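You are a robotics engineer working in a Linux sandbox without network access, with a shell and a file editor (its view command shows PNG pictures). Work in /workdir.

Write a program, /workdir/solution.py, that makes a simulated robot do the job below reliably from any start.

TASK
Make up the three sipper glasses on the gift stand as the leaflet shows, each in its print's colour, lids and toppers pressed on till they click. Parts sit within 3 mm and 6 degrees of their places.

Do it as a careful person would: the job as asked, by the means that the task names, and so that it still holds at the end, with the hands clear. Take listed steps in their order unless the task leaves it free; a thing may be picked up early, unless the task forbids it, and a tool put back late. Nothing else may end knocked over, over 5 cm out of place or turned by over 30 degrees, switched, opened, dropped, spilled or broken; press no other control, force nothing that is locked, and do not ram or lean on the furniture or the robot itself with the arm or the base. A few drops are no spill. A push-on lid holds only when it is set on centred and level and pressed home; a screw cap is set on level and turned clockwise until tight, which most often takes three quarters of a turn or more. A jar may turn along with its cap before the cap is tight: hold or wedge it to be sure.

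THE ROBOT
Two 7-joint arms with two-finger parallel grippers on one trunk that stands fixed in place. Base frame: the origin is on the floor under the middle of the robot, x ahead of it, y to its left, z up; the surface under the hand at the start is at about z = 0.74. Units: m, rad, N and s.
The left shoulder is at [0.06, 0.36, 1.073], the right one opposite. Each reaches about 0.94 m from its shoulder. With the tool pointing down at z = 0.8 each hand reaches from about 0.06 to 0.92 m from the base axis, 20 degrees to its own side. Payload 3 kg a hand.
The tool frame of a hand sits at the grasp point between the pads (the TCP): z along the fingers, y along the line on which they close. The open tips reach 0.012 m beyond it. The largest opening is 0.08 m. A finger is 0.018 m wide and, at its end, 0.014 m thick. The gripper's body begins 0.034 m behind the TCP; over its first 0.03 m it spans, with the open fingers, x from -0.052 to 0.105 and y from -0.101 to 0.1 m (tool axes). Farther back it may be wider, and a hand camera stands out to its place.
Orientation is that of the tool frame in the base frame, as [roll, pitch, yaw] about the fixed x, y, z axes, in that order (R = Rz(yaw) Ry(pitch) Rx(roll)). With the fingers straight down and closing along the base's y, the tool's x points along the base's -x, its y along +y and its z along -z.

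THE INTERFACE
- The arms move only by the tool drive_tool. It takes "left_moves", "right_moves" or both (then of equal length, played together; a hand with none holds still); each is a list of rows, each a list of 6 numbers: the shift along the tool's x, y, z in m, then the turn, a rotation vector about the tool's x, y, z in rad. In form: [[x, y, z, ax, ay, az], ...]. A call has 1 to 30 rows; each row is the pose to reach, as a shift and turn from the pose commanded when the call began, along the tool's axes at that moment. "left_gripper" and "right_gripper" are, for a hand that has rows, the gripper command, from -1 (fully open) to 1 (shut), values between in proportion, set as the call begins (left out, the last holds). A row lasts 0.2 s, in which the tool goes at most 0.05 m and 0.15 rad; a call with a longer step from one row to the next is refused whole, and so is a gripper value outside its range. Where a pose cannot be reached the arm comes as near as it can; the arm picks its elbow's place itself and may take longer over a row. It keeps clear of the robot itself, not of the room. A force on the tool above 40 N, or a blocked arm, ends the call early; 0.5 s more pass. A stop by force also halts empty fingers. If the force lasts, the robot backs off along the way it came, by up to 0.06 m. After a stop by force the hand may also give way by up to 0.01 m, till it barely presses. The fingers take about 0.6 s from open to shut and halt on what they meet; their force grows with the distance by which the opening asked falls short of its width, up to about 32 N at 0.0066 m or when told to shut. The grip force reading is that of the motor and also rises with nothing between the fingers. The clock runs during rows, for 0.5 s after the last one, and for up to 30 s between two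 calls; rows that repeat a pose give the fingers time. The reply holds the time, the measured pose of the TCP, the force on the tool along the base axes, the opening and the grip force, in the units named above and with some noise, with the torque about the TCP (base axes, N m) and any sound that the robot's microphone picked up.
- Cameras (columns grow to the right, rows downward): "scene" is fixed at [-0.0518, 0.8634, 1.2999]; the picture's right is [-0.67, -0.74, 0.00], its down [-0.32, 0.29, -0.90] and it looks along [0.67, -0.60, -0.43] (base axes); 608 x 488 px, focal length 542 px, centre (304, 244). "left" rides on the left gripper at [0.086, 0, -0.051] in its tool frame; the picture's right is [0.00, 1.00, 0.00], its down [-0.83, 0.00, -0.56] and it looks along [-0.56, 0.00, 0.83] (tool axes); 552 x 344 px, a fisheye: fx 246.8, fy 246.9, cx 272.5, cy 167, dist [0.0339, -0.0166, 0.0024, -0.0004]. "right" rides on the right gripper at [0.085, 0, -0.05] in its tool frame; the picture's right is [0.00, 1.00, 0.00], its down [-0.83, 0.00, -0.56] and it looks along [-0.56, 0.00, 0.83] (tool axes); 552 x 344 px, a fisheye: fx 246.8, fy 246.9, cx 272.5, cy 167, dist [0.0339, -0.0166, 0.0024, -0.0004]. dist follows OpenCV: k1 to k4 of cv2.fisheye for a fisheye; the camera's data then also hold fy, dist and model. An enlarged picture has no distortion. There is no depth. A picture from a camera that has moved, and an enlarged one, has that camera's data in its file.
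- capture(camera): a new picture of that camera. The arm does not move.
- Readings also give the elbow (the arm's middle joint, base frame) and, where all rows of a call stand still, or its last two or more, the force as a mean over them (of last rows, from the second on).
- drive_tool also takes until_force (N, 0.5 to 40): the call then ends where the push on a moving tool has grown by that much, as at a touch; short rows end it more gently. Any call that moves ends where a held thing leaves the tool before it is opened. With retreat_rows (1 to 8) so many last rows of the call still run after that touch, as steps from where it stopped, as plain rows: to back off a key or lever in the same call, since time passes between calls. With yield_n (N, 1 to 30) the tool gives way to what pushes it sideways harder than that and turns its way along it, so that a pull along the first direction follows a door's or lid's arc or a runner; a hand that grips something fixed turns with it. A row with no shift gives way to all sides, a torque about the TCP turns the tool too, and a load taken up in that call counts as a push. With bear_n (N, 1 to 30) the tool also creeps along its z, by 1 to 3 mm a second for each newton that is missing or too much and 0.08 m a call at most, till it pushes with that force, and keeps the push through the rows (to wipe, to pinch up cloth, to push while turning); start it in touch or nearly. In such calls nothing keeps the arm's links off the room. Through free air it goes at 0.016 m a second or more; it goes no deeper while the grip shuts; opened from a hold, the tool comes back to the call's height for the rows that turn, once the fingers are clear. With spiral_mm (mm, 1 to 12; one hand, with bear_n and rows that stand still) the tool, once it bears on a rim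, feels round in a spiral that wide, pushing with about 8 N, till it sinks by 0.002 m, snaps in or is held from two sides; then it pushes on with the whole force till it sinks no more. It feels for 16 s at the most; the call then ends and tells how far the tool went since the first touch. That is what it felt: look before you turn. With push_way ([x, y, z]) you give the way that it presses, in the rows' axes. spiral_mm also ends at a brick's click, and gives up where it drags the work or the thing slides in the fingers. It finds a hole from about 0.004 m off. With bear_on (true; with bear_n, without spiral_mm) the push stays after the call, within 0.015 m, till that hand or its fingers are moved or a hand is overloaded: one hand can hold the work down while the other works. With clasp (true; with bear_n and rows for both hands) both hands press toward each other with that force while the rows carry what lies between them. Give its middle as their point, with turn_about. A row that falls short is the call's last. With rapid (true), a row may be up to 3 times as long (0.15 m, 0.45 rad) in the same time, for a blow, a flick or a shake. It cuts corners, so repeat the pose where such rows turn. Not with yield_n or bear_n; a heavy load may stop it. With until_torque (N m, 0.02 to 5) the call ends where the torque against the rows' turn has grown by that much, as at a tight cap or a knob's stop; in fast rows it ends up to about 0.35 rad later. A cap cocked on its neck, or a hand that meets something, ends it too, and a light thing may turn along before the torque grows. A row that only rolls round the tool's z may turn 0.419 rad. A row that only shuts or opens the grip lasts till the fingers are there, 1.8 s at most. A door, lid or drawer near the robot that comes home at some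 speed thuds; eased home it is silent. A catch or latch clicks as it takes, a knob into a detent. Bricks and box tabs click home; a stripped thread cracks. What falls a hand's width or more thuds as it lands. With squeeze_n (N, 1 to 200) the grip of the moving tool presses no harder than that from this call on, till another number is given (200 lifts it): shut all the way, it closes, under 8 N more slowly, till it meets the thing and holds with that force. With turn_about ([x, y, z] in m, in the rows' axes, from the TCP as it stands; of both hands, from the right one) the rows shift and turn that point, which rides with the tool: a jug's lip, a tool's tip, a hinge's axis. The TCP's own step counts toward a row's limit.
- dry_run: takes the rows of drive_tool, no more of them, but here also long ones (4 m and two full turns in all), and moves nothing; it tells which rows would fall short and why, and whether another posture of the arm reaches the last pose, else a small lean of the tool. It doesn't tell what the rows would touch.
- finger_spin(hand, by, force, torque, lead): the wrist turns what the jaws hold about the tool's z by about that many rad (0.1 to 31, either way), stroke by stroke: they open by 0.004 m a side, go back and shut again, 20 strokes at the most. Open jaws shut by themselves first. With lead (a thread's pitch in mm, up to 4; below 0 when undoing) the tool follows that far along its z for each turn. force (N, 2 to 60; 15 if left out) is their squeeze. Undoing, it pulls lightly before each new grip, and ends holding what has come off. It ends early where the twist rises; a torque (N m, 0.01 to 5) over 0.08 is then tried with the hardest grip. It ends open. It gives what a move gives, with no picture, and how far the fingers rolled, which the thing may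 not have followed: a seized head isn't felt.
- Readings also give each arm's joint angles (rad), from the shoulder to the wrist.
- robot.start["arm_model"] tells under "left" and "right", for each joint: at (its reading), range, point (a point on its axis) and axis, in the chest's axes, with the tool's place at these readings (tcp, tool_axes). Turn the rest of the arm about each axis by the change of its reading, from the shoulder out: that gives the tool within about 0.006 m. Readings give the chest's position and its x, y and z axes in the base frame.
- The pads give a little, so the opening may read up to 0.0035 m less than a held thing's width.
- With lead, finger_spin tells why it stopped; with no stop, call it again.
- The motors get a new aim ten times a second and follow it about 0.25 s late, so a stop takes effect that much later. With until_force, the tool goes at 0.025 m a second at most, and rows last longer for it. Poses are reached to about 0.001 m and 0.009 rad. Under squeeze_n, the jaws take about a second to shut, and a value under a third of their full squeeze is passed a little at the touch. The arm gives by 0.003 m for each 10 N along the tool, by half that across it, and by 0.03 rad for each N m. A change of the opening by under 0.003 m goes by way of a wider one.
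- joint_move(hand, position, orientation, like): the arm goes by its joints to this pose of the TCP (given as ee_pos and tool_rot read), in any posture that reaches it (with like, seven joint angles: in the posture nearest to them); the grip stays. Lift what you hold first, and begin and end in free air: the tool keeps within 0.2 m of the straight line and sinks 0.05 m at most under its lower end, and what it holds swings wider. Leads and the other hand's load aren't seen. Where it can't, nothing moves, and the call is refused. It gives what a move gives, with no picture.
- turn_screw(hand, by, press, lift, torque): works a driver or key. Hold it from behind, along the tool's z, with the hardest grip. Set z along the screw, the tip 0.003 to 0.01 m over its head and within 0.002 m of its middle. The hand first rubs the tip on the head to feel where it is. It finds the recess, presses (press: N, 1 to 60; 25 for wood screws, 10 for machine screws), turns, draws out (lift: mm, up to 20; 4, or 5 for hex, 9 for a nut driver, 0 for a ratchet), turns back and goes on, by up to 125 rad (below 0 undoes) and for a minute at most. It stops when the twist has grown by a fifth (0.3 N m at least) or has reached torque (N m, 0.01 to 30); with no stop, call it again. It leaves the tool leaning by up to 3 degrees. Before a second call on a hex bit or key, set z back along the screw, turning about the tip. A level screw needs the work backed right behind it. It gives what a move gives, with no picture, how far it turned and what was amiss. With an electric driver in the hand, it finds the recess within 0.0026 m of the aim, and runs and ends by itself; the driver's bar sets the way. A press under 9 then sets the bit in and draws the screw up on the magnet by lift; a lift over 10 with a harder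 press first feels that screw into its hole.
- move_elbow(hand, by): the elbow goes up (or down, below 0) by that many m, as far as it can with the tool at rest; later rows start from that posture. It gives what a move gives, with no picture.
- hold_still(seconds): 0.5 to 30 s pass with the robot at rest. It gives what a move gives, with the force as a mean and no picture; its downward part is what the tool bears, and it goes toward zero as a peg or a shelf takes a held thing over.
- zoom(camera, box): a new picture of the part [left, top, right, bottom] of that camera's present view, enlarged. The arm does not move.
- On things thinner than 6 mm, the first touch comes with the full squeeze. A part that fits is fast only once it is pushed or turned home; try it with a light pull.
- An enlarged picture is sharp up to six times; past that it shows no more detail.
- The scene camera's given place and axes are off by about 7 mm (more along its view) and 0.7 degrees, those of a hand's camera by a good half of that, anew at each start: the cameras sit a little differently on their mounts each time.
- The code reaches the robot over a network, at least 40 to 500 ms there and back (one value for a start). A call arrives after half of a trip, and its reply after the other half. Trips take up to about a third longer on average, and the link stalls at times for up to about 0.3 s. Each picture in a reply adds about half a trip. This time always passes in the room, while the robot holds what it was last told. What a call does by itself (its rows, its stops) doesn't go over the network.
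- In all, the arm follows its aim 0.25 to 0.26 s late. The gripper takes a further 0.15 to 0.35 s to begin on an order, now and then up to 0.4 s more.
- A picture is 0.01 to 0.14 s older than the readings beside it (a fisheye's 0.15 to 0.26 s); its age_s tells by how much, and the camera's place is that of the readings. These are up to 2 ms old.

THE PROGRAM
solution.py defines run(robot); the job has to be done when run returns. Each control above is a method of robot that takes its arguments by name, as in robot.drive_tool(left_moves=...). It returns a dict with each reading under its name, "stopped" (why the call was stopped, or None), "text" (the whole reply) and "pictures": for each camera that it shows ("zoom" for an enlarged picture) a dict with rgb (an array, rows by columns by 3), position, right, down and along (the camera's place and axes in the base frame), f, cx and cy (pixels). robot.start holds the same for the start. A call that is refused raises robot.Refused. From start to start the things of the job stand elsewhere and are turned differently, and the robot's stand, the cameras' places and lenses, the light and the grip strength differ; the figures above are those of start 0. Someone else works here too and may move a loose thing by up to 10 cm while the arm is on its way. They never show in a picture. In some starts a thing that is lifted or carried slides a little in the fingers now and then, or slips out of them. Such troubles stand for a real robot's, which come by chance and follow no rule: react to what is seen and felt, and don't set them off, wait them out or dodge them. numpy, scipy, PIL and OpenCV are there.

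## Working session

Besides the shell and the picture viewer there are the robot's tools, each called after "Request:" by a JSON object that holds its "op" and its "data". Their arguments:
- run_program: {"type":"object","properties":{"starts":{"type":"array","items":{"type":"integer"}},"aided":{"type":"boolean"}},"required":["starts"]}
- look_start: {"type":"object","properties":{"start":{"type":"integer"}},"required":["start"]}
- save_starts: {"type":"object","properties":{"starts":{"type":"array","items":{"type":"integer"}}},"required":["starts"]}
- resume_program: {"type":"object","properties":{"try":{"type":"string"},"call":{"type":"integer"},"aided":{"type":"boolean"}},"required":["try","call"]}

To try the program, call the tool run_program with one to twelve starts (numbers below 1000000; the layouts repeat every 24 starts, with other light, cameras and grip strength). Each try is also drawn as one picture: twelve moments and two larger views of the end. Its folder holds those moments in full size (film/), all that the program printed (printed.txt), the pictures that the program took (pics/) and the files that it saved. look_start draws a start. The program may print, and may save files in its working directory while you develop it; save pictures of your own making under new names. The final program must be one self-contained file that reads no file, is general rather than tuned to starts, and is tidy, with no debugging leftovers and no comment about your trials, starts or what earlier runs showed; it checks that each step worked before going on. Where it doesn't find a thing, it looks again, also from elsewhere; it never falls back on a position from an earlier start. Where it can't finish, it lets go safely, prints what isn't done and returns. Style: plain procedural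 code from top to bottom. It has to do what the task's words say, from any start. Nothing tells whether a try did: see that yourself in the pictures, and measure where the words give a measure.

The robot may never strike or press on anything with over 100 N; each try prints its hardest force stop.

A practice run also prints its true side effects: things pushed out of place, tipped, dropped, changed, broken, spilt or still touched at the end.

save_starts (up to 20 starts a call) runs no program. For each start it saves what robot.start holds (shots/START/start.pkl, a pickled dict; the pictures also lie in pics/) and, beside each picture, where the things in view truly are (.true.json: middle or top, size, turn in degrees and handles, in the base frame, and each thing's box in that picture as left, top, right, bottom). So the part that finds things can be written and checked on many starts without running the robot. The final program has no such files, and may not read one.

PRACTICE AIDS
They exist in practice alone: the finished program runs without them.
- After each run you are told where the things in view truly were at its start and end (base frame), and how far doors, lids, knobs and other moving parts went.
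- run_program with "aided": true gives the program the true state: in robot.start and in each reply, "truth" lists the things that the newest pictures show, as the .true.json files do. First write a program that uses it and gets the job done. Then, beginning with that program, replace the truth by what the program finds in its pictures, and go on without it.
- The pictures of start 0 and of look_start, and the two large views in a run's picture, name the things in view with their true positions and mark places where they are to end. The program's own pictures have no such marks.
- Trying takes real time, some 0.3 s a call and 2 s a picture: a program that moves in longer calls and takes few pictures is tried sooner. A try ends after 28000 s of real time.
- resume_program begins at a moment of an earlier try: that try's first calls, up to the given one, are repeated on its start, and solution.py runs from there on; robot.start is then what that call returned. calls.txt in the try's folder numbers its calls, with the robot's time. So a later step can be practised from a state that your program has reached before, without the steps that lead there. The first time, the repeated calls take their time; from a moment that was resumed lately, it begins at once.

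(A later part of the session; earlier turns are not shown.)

View /workdir/runs/029_start93/film.png

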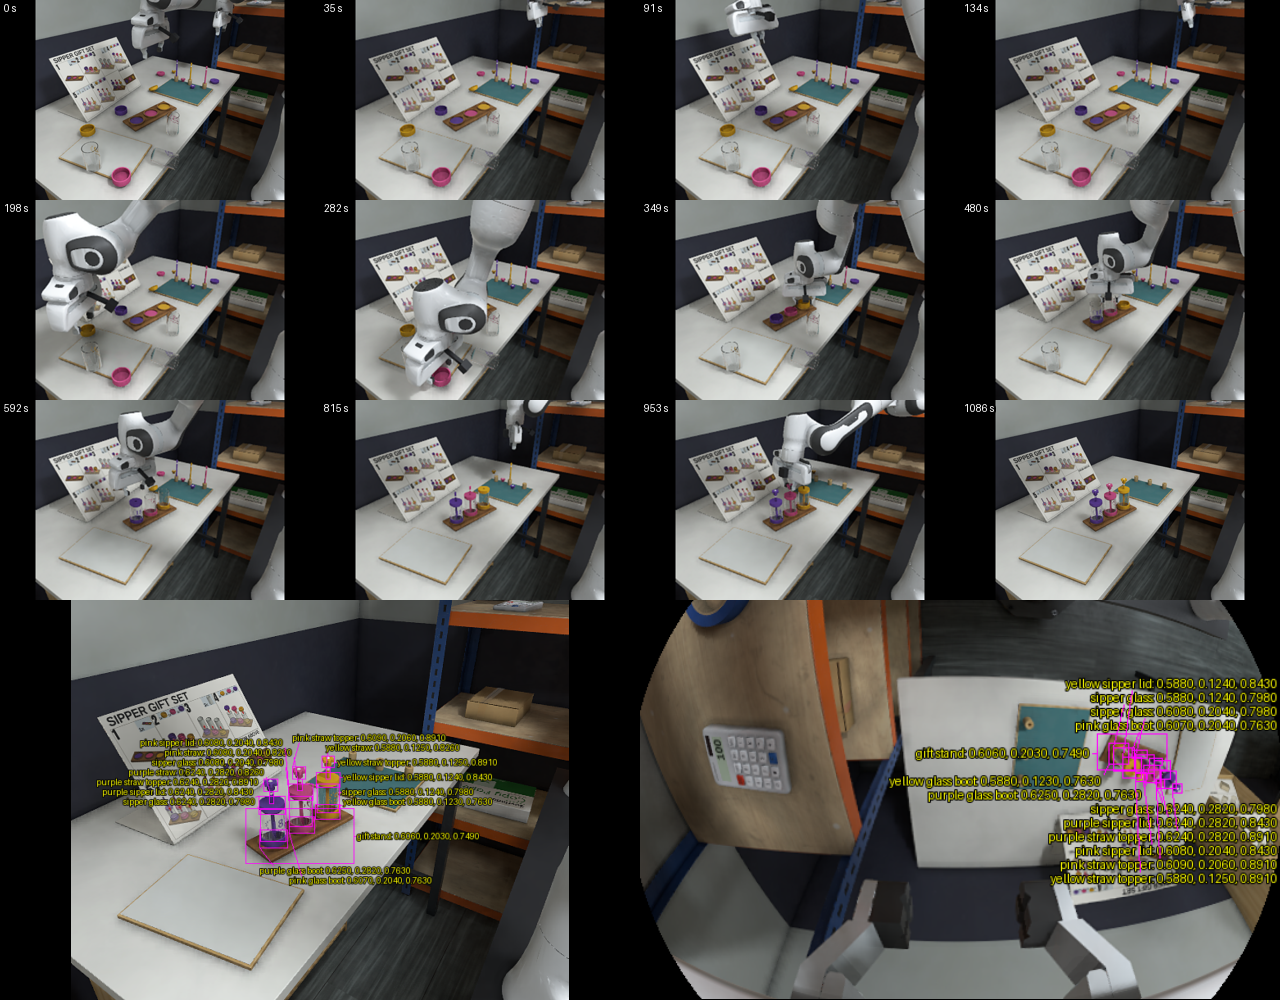

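```bash
cd /workdir
cat > dev/off.py <<'E'
import numpy as np,sys
# per start: stand x y yaw | per colour: boot, glass, straw, lid, topper (mm), topper yaw
D={
84:(780,156,178,[862,154,862,153,862,153,862,153,862,153,-3],[780,156,780,157,780,156,780,157,780,156,178],[699,159,699,159,699,158,699,159,699,158,-123]),
85:(627,74,-94,[633,154,633,154,633,155,633,154,633,154,-35],[627,73,627,72,627,72,627,72,627,72,25],[621,-7,620,-7,621,-7,620,-7,621,-7,145]),
86:(541,93,103,[560,13,560,13,560,13,560,13,560,13,163],[541,94,541,94,541,94,541,93,541,94,43],[524,173,523,173,523,173,523,173,523,173,-77]),
87:(661,69,-88,[659,152,660,152,660,153,660,152,660,153,-29],[660,69,659,69,659,70,659,69,659,69,92],[663,-14,663,-14,662,-14,663,-14,664,-13,-148]),
88:(580,212,-180,[662,213,661,213,660,213,661,213,662,213,120],[579,211,579,211,579,212,579,211,579,212,121],[498,210,498,209,497,209,498,209,497,209,-179]),
89:(734,115,-120,[775,186,774,187,774,186,774,187,774,186,-121],[733,115,733,115,733,115,733,115,733,115,-60],[692,43,692,43,692,42,692,43,693,44,-120]),
90:(616,185,-90,[617,268,616,267,616,266,616,267,616,267,-150],[617,184,617,184,617,183,617,184,617,183,-151],[616,103,616,103,617,103,616,103,617,103,-30]),
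91:(732,117,-88,[730,199,730,198,730,199,730,198,730,199,151],[732,117,731,118,730,118,731,118,730,118,152],[735,36,735,36,735,36,735,36,735,36,-148]),
92:(665,215,4,[583,209,583,208,582,208,583,208,582,208,64],[666,215,666,215,665,215,666,215,666,215,-177],[747,221,748,221,748,222,748,221,748,222,-56]),
93:(606,203,-104,[625,282,624,282,624,282,624,282,624,282,-43],[607,204,608,204,608,204,608,204,609,206,-163],[588,123,588,124,588,125,588,124,588,125,77]),
94:(643,244,11,[561,229,561,230,560,230,561,230,560,230,-109],[643,243,643,242,643,242,643,242,644,244,-47],[724,258,724,258,724,257,724,258,724,257,-109]),
95:(573,116,-93,[578,197,578,197,577,198,578,197,577,198,26],[573,116,573,116,572,116,573,116,572,116,-153],[568,33,567,33,567,34,567,33,567,33,-93]),
}
exec(open('dev/off_more.py').read()) if __import__('os').path.exists('dev/off_more.py') else None
keys=[int(a) for a in sys.argv[1:]] or D
A=[]
for s in keys:
    x,y,a,*c=D[s]; u=np.array([np.cos(np.radians(a)),np.sin(np.radians(a))])
    out=[]
    for k,r in zip((-82,0,82),c):
        P=np.reshape(r[:10],(5,2)); e=np.linalg.norm(P-([x,y]+k*u),axis=1); A.append(np.r_[e,np.linalg.norm(P[4]-P[3])])
        out.append(' '.join(f'{v:.1f}' for v in e)+f' yaw {(r[10]-a+30)%60-30:+d}')
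    print(s,' | '.join(out))
A=np.array(A); print('rms boot glass straw lid topper, topper-lid',np.sqrt((A**2).mean(0)).round(2),'max',A.max(0).round(1))
E
python3 dev/off.py; cat dev/p5.py
```

```text
84 0.9 0.1 0.1 0.1 0.1 yaw -1 | 0.0 1.0 0.0 1.0 0.0 yaw +0 | 1.0 1.0 1.3 1.0 1.3 yaw -1
85 1.8 1.8 0.8 1.8 1.8 yaw -1 | 1.0 2.0 2.0 2.0 2.0 yaw -1 | 0.8 1.5 0.8 1.5 0.8 yaw -1
86 0.6 0.6 0.6 0.6 0.6 yaw +0 | 1.0 1.0 1.0 0.0 1.0 yaw +0 | 1.4 0.5 0.5 0.5 0.5 yaw +0
87 1.4 2.1 2.8 2.1 2.8 yaw -1 | 1.0 2.0 2.2 2.0 2.0 yaw +0 | 1.4 1.4 2.1 1.4 0.1 yaw +0
88 1.0 1.4 2.2 1.4 1.0 yaw +0 | 1.4 1.4 1.0 1.4 1.0 yaw +1 | 2.0 3.0 3.2 3.0 3.2 yaw +1
89 0.0 1.4 1.0 1.4 1.0 yaw -1 | 1.0 1.0 1.0 1.0 1.0 yaw +0 | 1.4 1.4 2.2 1.4 0.0 yaw +0
90 1.4 0.0 1.0 0.0 0.0 yaw +0 | 1.4 1.4 2.2 1.4 2.2 yaw -1 | 0.0 0.0 1.0 0.0 1.0 yaw +0
91 0.9 1.3 0.9 1.3 0.9 yaw -1 | 0.0 1.4 2.2 1.4 2.2 yaw +0 | 1.0 1.0 1.0 1.0 1.0 yaw +0
92 0.3 1.3 1.8 1.3 1.8 yaw +0 | 1.0 1.0 0.0 1.0 1.0 yaw -1 | 0.3 1.2 1.8 1.2 1.8 yaw +0
93 1.0 1.9 1.9 1.9 1.9 yaw +1 | 1.4 2.2 2.2 2.2 4.2 yaw +1 | 1.9 1.9 2.4 1.9 2.4 yaw +1
94 1.6 2.2 3.0 2.2 3.0 yaw +0 | 1.0 2.0 2.0 2.0 1.0 yaw +2 | 1.7 1.7 2.7 1.7 2.7 yaw +0
95 1.1 1.1 0.3 1.1 0.3 yaw -1 | 0.0 0.0 1.0 0.0 1.0 yaw +0 | 1.3 2.0 1.7 2.0 2.0 yaw +0
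rms boot glass straw lid topper, topper-lid [1.15 1.51 1.73 1.5  1.72 0.99] max [2.  3.  3.2 3.  4.2 2.2]
# ------------------------------------------------------------------ looking around

SURVEY = {"left": (0.12, 0.36, 0.58), "right": (-0.05, -0.27)}
# Yaw and pitch (degrees), height of the tool and the target's place in the picture (degrees right, down).
MOUNT_VIEWS = [(-80, 0, 0.93, 0, 5), (-40, 0, 0.93, 28, -25), (-20, -15, 0.95, 0, 0), (0, 20, 1.08, 0, 0),
               (0, 28, 0.93, 0, 5), (40, 0, 0.93, -28, -25), (40, 0, 1.08, 25, -15), (80, 0, 0.93, 0, 5)]


def survey(shift):
    """Wide pictures of the whole table from above."""
    pictures = []
    for hand in HANDS:
        park(other_hand(hand))
        rise(hand, gap=0)
        for x, pitch, ys in ((0.68 - shift, 3, SURVEY[hand]), (0.5 - shift, 15, SURVEY[hand][::-1])):
            for y in ys:
                move(hand, [(np.array([x, y - SIDE[hand] * shift, HIGH]), tool(0, pitch))])
                raise_elbow(hand)
                pictures.append(develop(zoom(hand, [142, 0, 402, 260])))
    return pictures


def leanings(hand, p, R):
    """The orientation, leaning ever farther so as to reach out to a far point or back to a near one."""
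    outward = (p - shoulder(hand)) * [1, 1, 0]
    across = np.cross(unit(outward), UP) * np.sign(np.linalg.norm(outward) - 0.5)
    return [turn(across * lean) @ R for lean in np.radians(range(0, 50, 8))]


def go_to_view(hand, poses, gap, margin):
    """Take the first of the poses that the arm can get to, raised as far as it needs room. True if there is one."""
    points = obstacles()
    for pose in poses:
        pose = lifted(hand, pose, gap, points, margin=margin)
        if (reaches(hand, *pose) and is_free(hand, pose, gap, points) and can_take(hand, pose)
                and travel(hand, pose, gap)):
            return True
    return False


def measure_mount(hand, target):
    """Find how the camera sits on the hand, from views of one lid or boot. True if they agree."""
    park(other_hand(hand))
    offset, axes = state["mount"][hand]
    sightings = []
    for yaw, pitch, height, right, down in MOUNT_VIEWS:
        poses = []
        for R in leanings(hand, target["p"], tool(heading(target["p"] - shoulder(hand)) + np.radians(yaw), pitch)):
            way = R @ axes @ np.r_[np.tan(np.radians([right, down])), 1]
            poses.append((target["p"] + way * (height + (R @ offset)[2] - target["p"][2]) / way[2] - R @ offset, R))
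        if go_to_view(hand, poses, 0, 0.03):
            picture = develop(zoom_on(hand, target["p"], 0.055))
            part = best_match([picture], [target], grid(0.026, 0.0015), [6, 6, 6, 5, 5, 5])
            part = fit([picture], part, [20, 20, 20, 5, 5, 5])
            if part["score"] > 0.5:
                place, view = camera(picture)
                sightings.append((picture, (part["p"] - place) @ view))

    def misfit(x):
        state["mount_error"][hand] = x[:6]
        rows = [x[:3] / 0.006, x[3:6] / 0.01, (x[8:] - target["p"][2]) / 0.01]
        for picture, q in sightings:
            place, view = camera(picture)
            miss = (x[6:] - place) @ view - q
            along = miss @ unit(q)
            rows += [(miss - along * unit(q)) / 0.0002, [along / 0.003]]
        return np.concatenate(rows)

    result = least_squares(misfit, np.r_[np.zeros(6), target["p"]], loss="soft_l1", x_scale=1e-3)
    agreed = len(sightings) >= 7 and np.percentile(abs(misfit(result.x)), 90) < 3
    state["mount_error"][hand] = result.x[:6] * agreed
    return agreed


def measure_mounts():
    """Measure the cameras' mounts that are still unknown, on the handiest targets first. True if one was."""
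    targets = [part for part in others() if part["kind"] in ("lid", "boot") and part["score"] > FOUND]
    unknown = [hand for hand in HANDS if not state["mount_error"][hand].any()]
    return any([any(measure_mount(hand, target) for target in sorted(targets, key=lambda part: (
        np.linalg.norm(part["p"][:2] - [0.52, 0.2 * SIDE[hand]]) + tilt(part) / 200))[:4]) for hand in unknown])


def near_views(hand, part, R, distance, side):
    """Tool poses over the part and to either side of it, in this orientation if it is steep, else in a plain one."""
    middle = part["p"] + UP * GRIPS[part["kind"]][0] * abs(part["R"][2, 2])
    turns = [R] * bool(angle(R[:, 2], -UP) < 35) + [tool(heading(middle - shoulder(hand)))]
    return [(middle + UP * distance / 2 - leaning @ [0, sign * side, distance / 2], leaning)
            for R in turns for leaning in leanings(hand, middle, R)
            for sign in np.copysign(1, R[1, 1] * (middle[1] - 0.1)) * np.array([1, -1])]


def end_views(hand, glass, way):
    """Tool poses from which the camera looks at one end of a lying glass."""
    eye = glass["p"] + 0.14 * way * unit(glass["R"][:, 2] * [1, 1, 0]) + 0.125 * UP
    turns = [R for yaw in np.radians(range(0, 360, 20)) for R in leanings(hand, eye, tool(yaw))]
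    poses = [(eye - R @ state["mount"][hand][0], R) for R in turns]
    poses = [pose for pose in poses if (abs(fisheye_pixels(hand, pose, glass["p"]) - [276, 150]) < [170, 75]).all()]
    return sorted(poses, key=lambda pose: angle(pose[1][:, 2], -UP) / 15 + abs(wrist_turn(hand, *pose) + 0.5))


def look_at(hand, part, views):
    """Pictures of the part, each from the first pose of a view that the arm can get to."""
    return [develop(zoom_on(hand, surface(part)[::9], 0.022))
            for poses in views if go_to_view(hand, poses, max(GRIPS[part["kind"]][2] + SPARE, 0.04), 0.015)]


def track(pictures, part, searches, doubt, known, frame=np.eye(3)):
    """The part near where it is expected, unless a wider search (guesses and shifts) fits clearly better."""
    best = best_match(pictures, [part], grid(0.002, 0.001), doubt, known, frame)
    for guesses, shifts in searches:
        match = best_match(pictures, guesses, shifts, doubt, known, frame)
        if match["score"] > max(1.15 * best["score"], LIKELY):
            best = match
    return best


def either_way_up(pictures, part, known, steps=(0,)):
    """The best match near the part's pose or that pose turned over, its rim swung by so many steps each way."""
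    kind, known = part["kind"], around(part, known)
    rolls = np.radians(range(0, 60, 10) if kind == "topper" else [0])
    swings = np.multiply(steps, 0.0025 / max(radius(kind), half_height(kind)))
    turns = [turn([a, b, 0]) @ turn(UP * roll) for a in swings for b in swings for roll in rolls]
    matches = [best_match(pictures, [dict(guess, R=guess["R"] @ R) for R in turns],
                          cube(0.006, 0.0015), [3, 3, 3, 5, 5, 5], known) for guess in (part, flipped(part))]
    # A glass's base passes for its mouth far more easily than its mouth for its base.
    sight = np.mean([unit(camera(picture)[0] - part["p"]) for picture in pictures], 0) * (kind == "glass")
    best = max(matches, key=lambda match: match["score"] * (1 - 0.065 * match["R"][:, 2] @ sight))
    if kind == "straw" and straw_paint(pictures, best, BAND, known) > straw_paint(pictures, best, -BAND, known):
        return flipped(best)
    return best


def examine(hand, part, R, known):
    """Look at a part from two sides. Gives it as measured (or None) and the pictures."""
    park(other_hand(hand))
    kind, doubt = part["kind"], [3, 3, 3, 5, 5, 5]
    views = [near_views(hand, part, R, distance, side) for distance, side in ((0.11, 0.07), (0.07, 0))]
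    if kind == "glass" and abs(part["R"][2, 2]) < 0.7:
        views = [end_views(hand, part, way) + poses for way, poses in zip((1, -1), views)]
    pictures = look_at(hand, part, views)
    if not pictures:
        return None, pictures
    best = either_way_up(pictures, part, known)
    if best["score"] < SURE[kind]:
        nearby = [other for other in find(pictures, kind, part["colour"], known)
                  if kind != "glass" or np.linalg.norm(other["p"] - part["p"]) < (0.02 if part["colour"] else 0.035)]
        best = min([best] + [either_way_up(pictures, other, known, range(-2, 3)) for other in [best] + nearby[:1]],
                   key=by_score)
    best = dict(fit(pictures, best, doubt, around(best, known)), score=best["score"])
    still = fit(pictures[-1:], best, [0.5] * 6, around(best, known))["score"] > FOUND
    return (best if best["score"] > FOUND and still else None), pictures


def note(key, part):
    """Keep a part's pose in mind; a straw that stands on the table does so in a holder."""
    things = state["things"]
    things[key] = part
    foot = part["p"] - UP * half_height("straw")
    if key[0] == "straw" and abs(part["R"][2, 2]) > 0.99 and foot[2] < MAT + 0.006:
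        p = foot + UP * half_height("holder")
        known = [name for name in things if name[0] == "holder" and np.linalg.norm(things[name]["p"] - p) < 0.018]
        things[known[0] if known else ("holder", key[1])] = thing("holder", None, p)


def follow_stand(pictures):
    """If the stand has been moved, find it again and move what is on it along."""
    things = state["things"]
    stand, load = things[STAND], [things[key] for key in state["done"]]
    guesses = [dict(stand, R=turn(UP * yaw) @ stand["R"]) for yaw in np.radians(range(-30, 31, 2))]
    now = track(views_of(pictures, stand), stand, [(guesses, grid(0.11, 0.002))], [3, 3, 0.1, 0.01, 0.01, 2], load)
    if not is_near((now["p"], now["R"]), (stand["p"], stand["R"]), 0.005, 2):
        for key in state["done"] | {STAND}:
            things[key] = carried((now["p"], now["R"]), in_hand((stand["p"], stand["R"]), things[key]))


def find_painted(pictures):
    """Find the furniture, the stand and the coloured parts that are not on it yet."""
    things, done = state["things"], state["done"]
    state["leaflet"] = np.zeros((0, 3))
    state["table"] = find_table(pictures)
    state["leaflet"] = find_leaflet(pictures)
    loose = [key for key in itertools.product(("lid", "boot", "straw", "topper"), COLOURS) if key not in done]
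    for key in loose + [STAND] * (not done):
        things.pop(key, None)
    if done:
        follow_stand(pictures)
    elif stand := find_stand(pictures):
        things[STAND] = stand
    for key in loose:
        known = [part for part in others() if part["kind"] != "glass" or "on" in part]
        if part := find_best(pictures, *key, known):
            note(key, part)


def identify_glasses(pictures, colours, prop):
    """Find the glasses of these colours. They go by numbers till all are there; then their prints tell them apart."""
    things = state["things"]
    hints = [hint for hint in find(pictures, "glass", None, others(), prop) if hint["score"] > LIKELY]
    glasses = [things.pop(key) for key in list(things) if key[0] == "glass" and key[1] not in COLOURS]
    things.update({("hint", i): hint for i, hint in enumerate(hints + glasses)})
    for hint in hints:
        if len(glasses) == len(colours) or any(np.linalg.norm(hint["p"] - glass["p"]) < 0.045 for glass in glasses):
            continue
        hand = min(HANDS, key=lambda hand: np.linalg.norm(hint["p"] - shoulder(hand)))
        known = [part for key, part in things.items() if key[0] != "hint"] + glasses
        glass, views = examine(hand, hint, tool(heading(hint["p"] - shoulder(hand))), known)
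        marks = glass and sum(print_marks(view, glass) for view in views)
        if glass and glass["score"] + marks.sum() / 1000 > 0.55:
            glasses.append(dict(glass, marks=marks))
    for key in [key for key in things if key[0] == "hint"]:
        del things[key]
    names = range(len(glasses))
    if len(glasses) == len(colours):
        names = max(itertools.permutations(colours), key=lambda order: sum(
            np.log(glass["marks"][COLOURS.index(colour)] + 30) for glass, colour in zip(glasses, order)))
    things.update({("glass", name): dict(glass, colour=name) for glass, name in zip(glasses, names)})


def find_glasses(pictures):
    """Check that the known loose glasses are where they were, and look for the others."""
    things = state["things"]
    for key in [key for key in things if key[0] == "glass" and key not in state["done"]]:
        seen = best_match(views_of(pictures, things[key]), [things[key]], cube(0.003, 0.0015), [2] * 6)
        if seen["score"] < 0.7 * max(things[key]["score"], 0.6):
            del things[key]
    for prop in (None, "stand"):
        if missing := [colour for colour in COLOURS if ("glass", colour) not in things]:
            identify_glasses(pictures, missing, prop)


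def all_found():
    return all(key in state["things"] for key in ORDER + [STAND])


def look_around():
    """Survey the table and take stock, from other places again if something is missing. True if nothing is."""
    for shift in (0, 0.06, 0.12, 0.03):
        pictures = survey(shift)
        find_painted(pictures)
        if measure_mounts():
            find_painted(pictures)
        state["mats"] = find_mats(pictures, others())
        find_glasses(pictures)
        if all_found():
            return True
    return False


# ------------------------------------------------------------------ handling a part

CLICKING = ("lid", "topper")
# None is a look from beside the seat; a number is a push that many mm off along the camera's line of sight.
TRIES = (None, 0, 0, 1, -1, None, 0, 2, -2, None, 0, 3, -3, 1.5, -1.5)


def holds(job):
    return abs(finger_gap(job["hand"]) - GRIPS[job["key"][0]][2] + 0.001) < 0.0035


def let_go(job):
    """Open the fingers and rise straight off the part."""
    set_fingers(job["hand"], GRIPS[job["key"][0]][2] + SPARE)
    move(job["hand"], [backed(measured(job["hand"]), 0.035)])


def approach(key, early):
    """Choose a hand for the part, measure the part with that hand's camera and plan the job. None if that fails."""
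    hands = list(HANDS)
    while hands:
        park(*HANDS)
        job = plan(key, early, hands)
        part = job and examine(job["hand"], state["things"][key], job["pose"][1], others(key))[0]
        if part is None:
            del state["things"][key]
            return None
        note(key, part)
        hands.remove(job["hand"])
        job = plan(key, early, [job["hand"]])
        if job:
            return job
    return None


def grip(job):
    """Come down on the part and shut the fingers. True if they hold it; the job then tells how."""
    hand, pose, part = job["hand"], job["pose"], state["things"][job["key"]]
    gap = GRIPS[part["kind"]][2] + SPARE
    above = backed(pose, surface(part)[:, 2].max() - hand_corners(pose, gap)[:6, :, 2].min() + 0.008)
    if not (travel(hand, above, gap) and move(hand, [above])):
        return False
    if lower(hand, measured(hand)[0][2] - pose[0][2], 3, backed):
        move(hand, [backed(measured(hand), 0.001)])
    if measured(hand)[0][2] < pose[0][2] + 0.004:
        set_fingers(hand, 0)
    held = job["held"] = in_hand(measured(hand), part)
    held["p"][1] = 0
    held["R"] = turn(shortest_turn(held["R"][:, 2], held["R"][:, 2] * [1, 0, 1])) @ held["R"]
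    return holds(job)


def look_at_held(job, also=()):
    part = carried(measured(job["hand"]), job["held"])
    return develop(zoom_on(job["hand"], np.vstack([surface(part)[::9], *also]), 0.008))


def slides(held, pose, cant, swing, across, along):
    """A search for a held part that has turned (degrees) about the tool's x and y and slid (mm) along its x and z."""
    step = 2 if held["kind"] in ("straw", "glass") else 6
    rolls = np.radians([0, -20, 20] if held["kind"] == "topper" else [0])
    guesses = [carried((pose[0], pose[1] @ turn(np.radians([a, b, 0]))), dict(held, R=held["R"] @ turn(UP * roll)))
               for a in range(-cant, cant + 1, step) for b in range(-swing, swing + 1, step) for roll in rolls]
    shifts = [(x, 0, z) for x in range(-across, across + 1) for z in range(-along, along + 1)]
    return guesses, np.divide(shifts, 1000) @ pose[1].T


def check_grip(job, picture):
    """Measure how the part sits in the fingers now. True if it shows there."""
    held, pose, (kind, colour) = job["held"], picture["pose"], job["key"]
    part = carried(pose, held)
    searches = [slides(held, pose, 0, 24, 0 if kind == "straw" else 8, 8), slides(held, pose, 12, 36, 8, 16)]
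    doubt = [0.4 if kind == "straw" else 1.5, 0.7, 2, 1.5, 3, 6]
    alike = [other for other in others(job["key"]) if other["colour"] == colour and other["kind"] != "glass"]
    part = track([picture], part, searches, doubt, around(part, alike), pose[1])
    if part["score"] > HINT:
        job["held"] = in_hand(pose, part)
    return part["score"] > HINT


def set_down(job):
    """Stand or lay the held part on a free spot of the table. True if it got there."""
    hand, key = job["hand"], job["key"]
    for height in (0.03, 0.016):
        pose = best_put(hand, job["held"], job["goal"], obstacles(key))[1]
        if not (pose and travel(hand, raised(pose, height), held=job["held"]) and holds(job)):
            return False
        check_grip(job, look_at_held(job))
    lower(hand, 0.035, 2.5)
    part = carried(measured(hand), job["held"])
    state["things"][key] = lying(key, part["p"], job["goal"]["settled"], heading(part["R"][:, 2]))
    return holds(job)


def find_support(job, pictures):
    """Measure the support in pictures that also show the held part, and set the goal on it. True if it shows."""
    key, below = job["key"], job["goal"]["on"]
    pictures = [blanked(picture, cover(picture, surface(carried(picture["pose"], job["held"])), 0.001))
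                for picture in pictures]
    support = state["things"][below]
    doubt = [3, 3, 2, 0.2, 0.2, 1] if below == STAND else [3, 3, 2, 1, 1, 0.1]
    support = track(pictures, support, [([support], cube(0.008, 0.001))], doubt, around(support, others(below, key)))
    if support["score"] > LIKELY:
        state["things"][below] = support
        job["goal"] = seated(key, below, support)
    return support["score"] > LIKELY


def push_in(job, nudge):
    """Lower the held part into its seat, and press a lid or topper till it clicks. True if it got there."""
    hand, held, goal = job["hand"], job["held"], job["goal"]

    def short():
        return carried(measured(hand), held)["p"][2] - goal["p"][2]

    state["heard"] = ""
    line_up(hand, held["p"] - half_height(held["kind"]) * held["R"][:, 2],
            goal["mouth"] + nudge * np.cross(measured(hand)[1][:, 1], UP))
    touched = lower(hand, short() + 0.006, 3)
    if held["kind"] not in CLICKING:
        return touched and abs(short()) < 0.0035
    if "snap" not in state["heard"] and short() < DEPTHS[goal["on"][0]] - 0.002:
        lower(hand, short() + 0.008, 15)
    return "snap" in state["heard"]


def hover(job, beside):
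    """Hold the part just over its seat, or beside that, and take a picture of both. None if that fails."""
    hand, held, points = job["hand"], job["held"], obstacles(job["key"])
    pose = best_put(hand, held, job["goal"], points)[1]
    if pose is None:
        return None
    p, R = raised(pose, DEPTHS[job["goal"]["on"][0]] + 0.006)
    now = measured(hand)
    if np.linalg.norm((p - now[0])[:2]) < 0.02:
        move(hand, [raised(now, max(0, p[2] - now[0][2]))])
    if beside:
        views = [lifted(hand, (p + R @ [-0.03, side, 0], R), finger_gap(hand), points, held) for side in (0.04, -0.04)]
        p, R = within_reach(hand, *min(views, key=lambda view: view[0][2] + stretch(hand, *view) / 10))
    arrived = move(hand, [(p, R)]) if is_near(measured(hand), (p, R), 0.02, 9) else travel(hand, (p, R), held=held)
    return look_at_held(job, [job["goal"]["mouth"] + 0.03 * circle(8)]) if arrived and holds(job) else None


def insert(job):
    """Line the held part up over its support by eye and push it in. True if it went all the way."""
    pictures = []
    for nudge in TRIES:
        picture = hover(job, beside=nudge is None)
        if picture is None:
            return False
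        pictures = [picture] if nudge is None else [pictures[0], picture]
        # A straw's tip does not show well against the lid of its own colour.
        skip_grip = nudge is not None and job["key"][0] == "straw"
        if not ((skip_grip or check_grip(job, picture)) and find_support(job, pictures)):
            return False
        if nudge is not None and tilt(carried(measured(job["hand"]), job["held"])) < 2 and push_in(job, nudge / 1000):
            state["things"][job["key"]] = job["goal"]
            return holds(job)
    return False


def deliver(job):
    return insert(job) if "on" in job["goal"] else set_down(job)


def put_aside(job):
    """Set a part that did not get to its place, and is still held, down on a free spot or where it was."""
    part = state["things"][job["key"]]
    places = [rest for _, rest in sorted(rests(job["key"], obstacles(job["key"])), key=lambda rest: rest[0])]
    for job["goal"] in places + [dict(thing(*job["key"], part["p"], part["R"]), yaw_step=15, settled=tilt(part))]:
        if not holds(job) or deliver(job):
            return
    lower(job["hand"], measured(job["hand"])[0][2] - TABLE, 2.5)


def sits_right(job):
    """Look whether the part that was just let go sits on its place. One that has clicked on is not pulled off."""
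    hand, key, goal = job["hand"], job["key"], job["goal"]
    distance, degrees = (0.015, 30) if key[0] in CLICKING else (0.004, 5)

    def at_home(part):
        return part["score"] > FOUND and np.linalg.norm(part["p"] - goal["p"]) < distance and tilt(part) < degrees

    move(hand, [raised(measured(hand), 0.02)])
    picture = develop(zoom_on(hand, surface(goal)[::9], 0.015))
    seen = track([picture], goal, [([goal], grid(0.008, 0.001))], [2, 2, 1, 3, 3, 3], around(goal, others(key)))
    if not at_home(seen):
        seen = examine(hand, goal, measured(hand)[1], others(key))[0]
    state["things"][key] = seen or goal
    return at_home(seen) if seen else key[0] in CLICKING


def bring(key, early=False):
    """Take one part to its place, or if it is early for that, to a free spot. True when it is there."""
    state.update(failed=[], detours=0)
    for _ in range(4 if early else 9):
        park(*HANDS)
        blocker = in_the_way(key)
        job = state["job"] = approach(blocker or key, early or bool(blocker))
        if job:
            gripped = grip(job)
            arrived = gripped and deliver(job)
            if gripped and not arrived:
                put_aside(job)
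            let_go(job)
            if arrived and not blocker and (early or job["goal"].get("on") == home(key)["on"] and sits_right(job)):
                return True
            if arrived:
                state["detours"] += 1
                continue
            state["failed"].append(job["put"] if gripped else job["pose"])
        if not look_around():
            return False
    return False


def make_up_glasses():
    """The leaflet's steps in their order; a part that a step would box in is moved out of the way before it."""
    for number, key in enumerate(ORDER):
        if key[1] == COLOURS[0]:
            for later in ORDER[number + 1:]:
                park(*HANDS)
                if boxed_in(later) and not bring(later, early=True) and not all_found():
                    return
        if not bring(key):
            return
        state["done"].add(key)


def run(machine):
    begin(machine)
    state.update(things={}, done=set(), failed=[], detours=0, job=None, mats=np.zeros(CELLS.shape[:2]))
    try:
        if look_around():
            make_up_glasses()
    except robot.Refused as refusal:
        print(f"The robot refused a call: {refusal}")
        if state["job"] and "held" in state["job"]:
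            put_aside(state["job"])
            let_go(state["job"])
    park(*HANDS)
    for kind, colour in ORDER:
        if (kind, colour) not in state["done"]:
            print(f"Not done: the {colour} {kind} is not in its place.")
```

```bash
cd /workdir && cat >> dev/off.py <<'E'
if not sys.argv[1:]:
  V=[]
  for s in keys:
    x,y,a,*c=D[s]; u=np.array([np.cos(np.radians(a)),np.sin(np.radians(a))])
    v=np.array([np.reshape(r[:10],(5,2))-([x,y]+k*u) for k,r in zip((-82,0,82),c)]); V.append(v)
    print(s,'mean boot',v[:,0].mean(0).round(1),'glass',v[:,1].mean(0).round(1),'straw-lid',(v[:,2]-v[:,3]).mean(0).round(1),'top-lid',(v[:,4]-v[:,3]).mean(0).round(1))
  V=np.array(V); print('mean',V.mean((0,1)).round(2).tolist()); print('sd',V.std((0,1)).round(2).tolist())
  print('glass-boot sd',(V[:,:,1]-V[:,:,0]).std((0,1)).round(2))
E
python3 dev/off.py | tail -16; ls start0/pics; cat dev/p4.py | sed -n 1,140p
```

```text
rms boot glass straw lid topper, topper-lid [1.15 1.51 1.73 1.5  1.72 0.99] max [2.  3.  3.2 3.  4.2 2.2]
84 mean boot [0.3 0.3] glass [0.3 0.3] straw-lid [ 0.  -0.7] top-lid [ 0.  -0.7]
85 mean boot [ 0.  -0.7] glass [-0.3 -1. ] straw-lid [0.3 0.3] top-lid [0.3 0. ]
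86 mean boot [0.7 0.3] glass [0.3 0.3] straw-lid [0.  0.3] top-lid [0.  0.3]
87 mean boot [-0.3  0. ] glass [-0.3  0. ] straw-lid [-0.3  0.7] top-lid [0.3 0.7]
88 mean boot [-0.3 -0.7] glass [-0.7 -1. ] straw-lid [-0.7  0.3] top-lid [0.  0.3]
89 mean boot [-0.7 -0.3] glass [-1.  0.] straw-lid [ 0.  -0.7] top-lid [0.3 0. ]
90 mean boot [0.7 0. ] glass [ 0.3 -0.3] straw-lid [ 0.3 -0.7] top-lid [ 0.3 -0.3]
91 mean boot [0.3 0.3] glass [0.  0.3] straw-lid [-0.3  0.3] top-lid [-0.3  0.3]
92 mean boot [0.3 0. ] glass [ 0.7 -0.3] straw-lid [-0.7  0.3] top-lid [-0.3  0.3]
93 mean boot [0.7 0. ] glass [0.7 0.3] straw-lid [0.  0.3] top-lid [0.3 1. ]
94 mean boot [-0.3 -0.7] glass [-0.3 -0.7] straw-lid [-0.3 -0.3] top-lid [0.  0.3]
95 mean boot [ 0.  -0.7] glass [-0.3 -0.7] straw-lid [-0.7  0.7] top-lid [-0.7  0.3]
mean [[0.11, -0.17], [-0.06, -0.22], [-0.25, -0.17], [-0.06, -0.25], [-0.03, -0.03]]
sd [[0.76, 0.84], [1.03, 1.08], [1.18, 1.22], [1.03, 1.06], [1.19, 1.24]]
glass-boot sd [0.55 0.57]
000_left.json
000_left.png
000_right.json
000_right.png
000_scene.json
000_scene.png
# ------------------------------------------------------------------ planning the moves

# For each kind: the height on its axis where it is gripped, the band that the pads may touch, its width.
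GRIPS = {"boot": (0.011, (-0.010, 0.0105), 0.0574), "glass": (0.029, (-0.036, 0.043), 0.0498),
         "lid": (0.0075, (-0.002, 0.0089), 0.053), "straw": (0.056, (-0.066, 0.065), 0.0081),
         "topper": (0.005, (0.0017, 0.0084), 0.026)}
# What each kind is set on, in the leaflet's order, and how deep a part goes into or over each of these.
SEATS = {"boot": "stand", "glass": "boot", "lid": "glass", "straw": "lid", "topper": "straw"}
DEPTHS = {"stand": 0.0066, "boot": 0.019, "glass": 0.007, "lid": 0.0904, "straw": 0.010, "holder": 0.030}
# The tilts (degrees) at which each kind may be let go on the table, each with the tilt that it settles to.
RELEASES = {"boot": {0: 0, 20: 0, 40: 0, 90: 90, 105: 90, 180: 180}, "glass": {0: 0, 90: 90, 180: 180},
            "lid": {0: 0, 20: 0, 40: 0, 90: 90, 100: 90, 180: 180}, "straw": {90: 90},
            "topper": {0: 0, 20: 0, 72: 72, 92: 72, 110: 72, 180: 180}}
PITCHES = sorted(range(-170, 181, 10), key=abs)
STAND = ("stand", None)
ORDER = list(itertools.product(SEATS, COLOURS))
FOREARM = np.array([[[0, 0.3], [-0.06, 0.06], [0, 0]]])  # the flat core of the forearm, from the wrist on
SPARE = 0.011  # how much wider than a part the fingers open
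MARGINAL = 100  # the cost of a pose that will do if need be, but that no plan may count on


def others(*keys):
    return [part for key, part in state["things"].items() if key not in keys]


def obstacles(*keys):
    """Points on all that is known to stand on the table, these things left out."""
    return np.vstack([state["leaflet"]] + [surface(part) for part in others(*keys)])


def seated(key, below, support):
    """The part as it is to sit on that support."""
    kind, colour = key
    mouth = support["p"] + support["R"] @ [POCKETS[colour] * (kind == "boot"), 0, SHAPES[below[0]][:, 5].max()]
    middle = mouth + UP * (half_height(kind) - DEPTHS[below[0]])
    along = turn(UP * heading(state["things"][STAND]["R"][:, 0]))
    return dict(thing(kind, colour, middle, along), on=below, mouth=mouth, yaw_step=60 if kind == "topper" else 15)


def home(key):
    """The part as it is to sit in the finished set."""
    below = STAND if key[0] == "boot" else (SEATS[key[0]], key[1])
    return seated(key, below, state["things"][below] if below in state["done"] | {STAND} else home(below))


def carried(pose, held):
    """A part that is given in the tool frame, in the base frame."""
    return dict(held, p=pose[0] + pose[1] @ held["p"], R=pose[1] @ held["R"])


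def in_hand(pose, part):
    return dict(part, p=(part["p"] - pose[0]) @ pose[1], R=pose[1].T @ part["R"])


def box_distances(pose, boxes, points):
    low, high = np.float32(boxes).T[..., None]
    q = np.float32(pose[1].T @ points.T - (pose[0] @ pose[1])[:, None])
    q = q[:, ((q > low.min(1) - 0.09) & (q < high.max(1) + 0.09)).all(0)].copy()[:, None]
    outside = np.maximum(np.maximum(low - q, q - high), 0)
    return np.sqrt((outside * outside).sum(0).min(1, initial=1))


def room(hand, pose, gap, points):
    """How far the fingers, and the rest of the hand and the forearm, stay from the points and the furniture."""
    distances = box_distances(pose, hand_boxes(gap), points)
    joint = wrist(hand, *pose)
    forearm = box_distances((joint, forearm_axes(hand, *pose)), FOREARM, points)[0] - 0.052
    corners = hand_corners(pose, gap)[6:].reshape(-1, 3)
    _, far, right, left = state["table"]
    return distances[:6].min(), min(distances[6:].min(), forearm, (corners[:, 2] - ground(corners)).min(),
                                    far + 0.02 - corners[:, 0].max(), corners[:, 1].min() - right + 0.025,
                                    joint[1] - right - 0.04, left + 0.12 - corners[:, 1].max())


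def pose_cost(hand, pose, gap, points):
    """How awkward and tight a pose is; infinite where it is out of reach or hits something."""
    p, R = pose
    if R[2, 2] > -0.33 or not reaches(hand, p, R):
        return np.inf
    fingers, body = room(hand, pose, gap, points)
    if fingers < 0.0005 or body < 0.002:
        return np.inf
    return (3 * max(0, 1 - fingers / 0.008) + 3 * max(0, 1 - body / 0.025) + (angle(R[:, 2], -UP) / 50) ** 2
            + 0.15 * (wrist_turn(hand, p, R) + 0.3) ** 2 + 20 * max(0, abs(stretch(hand, p, R) - 0.475) - 0.195)
            + 4 * max(0, wrist_twist(hand, p, R) - 0.5) + 4 * max(0, -SIDE[hand] * p[1])
            + 3 * sum(is_near(pose, tried, 0.02, 20) for tried in state["failed"])
            + MARGINAL * (R[2, 2] > -0.45 or fingers < 0.0015 or body < 0.006))


def cheapest(hand, options, bound):
    """Of (cost, pose) pairs under the bound, the cheapest one that the arm can take."""
    ranked = sorted((option for option in options if option[0] < bound), key=lambda option: option[0])
    return next((option for option in ranked[:6] if can_take(hand, option[1])), (np.inf, None))


def grip_places(hand, part, R):
    """Places for the tool on the part's axis, and a little short of it if the arm is stretched."""
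    height = GRIPS[part["kind"]][0]
    long_and_fallen = part["kind"] in ("glass", "straw") and tilt(part) > 45
    for share in (1, 0.5, 0, -0.5, -1) if long_and_fallen else (1,):
        p = part["p"] + share * height * part["R"][:, 2]
        inward = R @ unit((shoulder(hand) - p) @ R * [1, 0, 1])
        for short in {np.clip(1.2 * (stretch(hand, p, R) - ARM_REACH + spare), 0, 0.02) for spare in (0.001, 0.008)}:
            yield 3 * (share < 1) + abs(share) * (share < 1), p + short * inward


def grip_poses(hand, part, pitch):
    """Tool poses that hold the part at this pitch to its axis, with the fingertips just clear of the ground."""
    _, band, width = GRIPS[part["kind"]]
    axis, petals = part["R"][:, 2], part["kind"] == "topper"
    frame = part["R"] if petals else turn(shortest_turn(UP, axis)) @ turn(UP * heading(axis))
    touched = part["p"] + np.linspace(*band, 40)[:, None] * axis
    skin, foot = surface(part), part["p"][2] - drop(part["kind"], part["R"])
    pocket_rim = foot + (DEPTHS["stand"] + 0.001) * (part["kind"] == "boot" and tilt(part) < 10)
    for yaw in range(0, 360, 30 if petals else 10):
        R = frame @ tool(np.radians(yaw), pitch)
        if R[2, 2] > -0.55 or abs(R[2, 1]) > 0.42:
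            continue
        for cost, p in grip_places(hand, part, R):
            corners = hand_corners((p, R), width + SPARE)[:6]
            floor = np.maximum(pocket_rim, foot + (foot < (TABLE + MAT) / 2) * (ground(corners) - TABLE))
            pose = raised((p, R), max(0, (floor + 0.0015 - corners[..., 2]).max()))
            x, _, z = ((touched - pose[0]) @ R).T
            purchase = np.minimum(0.009 - abs(x), 0.009 - abs(z - 0.003)).max()
            if purchase > 0.0018 - 0.09 * width and box_distances(pose, hand_boxes(OPEN)[6:], skin).min() > 0.003:
                yield cost + 500 * max(0, 0.005 - purchase) + 2 * abs(R[2, 1]) + 1.5 * (petals and yaw % 60 > 0), pose


def put_poses(held, goal):
    """Tool poses that bring the held part to the goal's place and tilt, at each yaw that the goal allows."""
    axis = FINGERS_DOWN @ held["R"][:, 2]
    base = turn(turn(UP * heading(axis))[:, 1] * np.radians(tilt(goal) - angle(axis, UP))) @ FINGERS_DOWN
    pointer = 2 if 45 < tilt(goal) < 135 else 0
    first = heading(goal["R"][:, pointer]) - heading(base @ held["R"][:, pointer])
    for yaw in range(0, 360, goal["yaw_step"]):
        R = turn(UP * (first + np.radians(yaw))) @ base
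        yield goal["p"] - R @ held["p"], R


def best_put(hand, held, goal, points, bound=np.inf):
```

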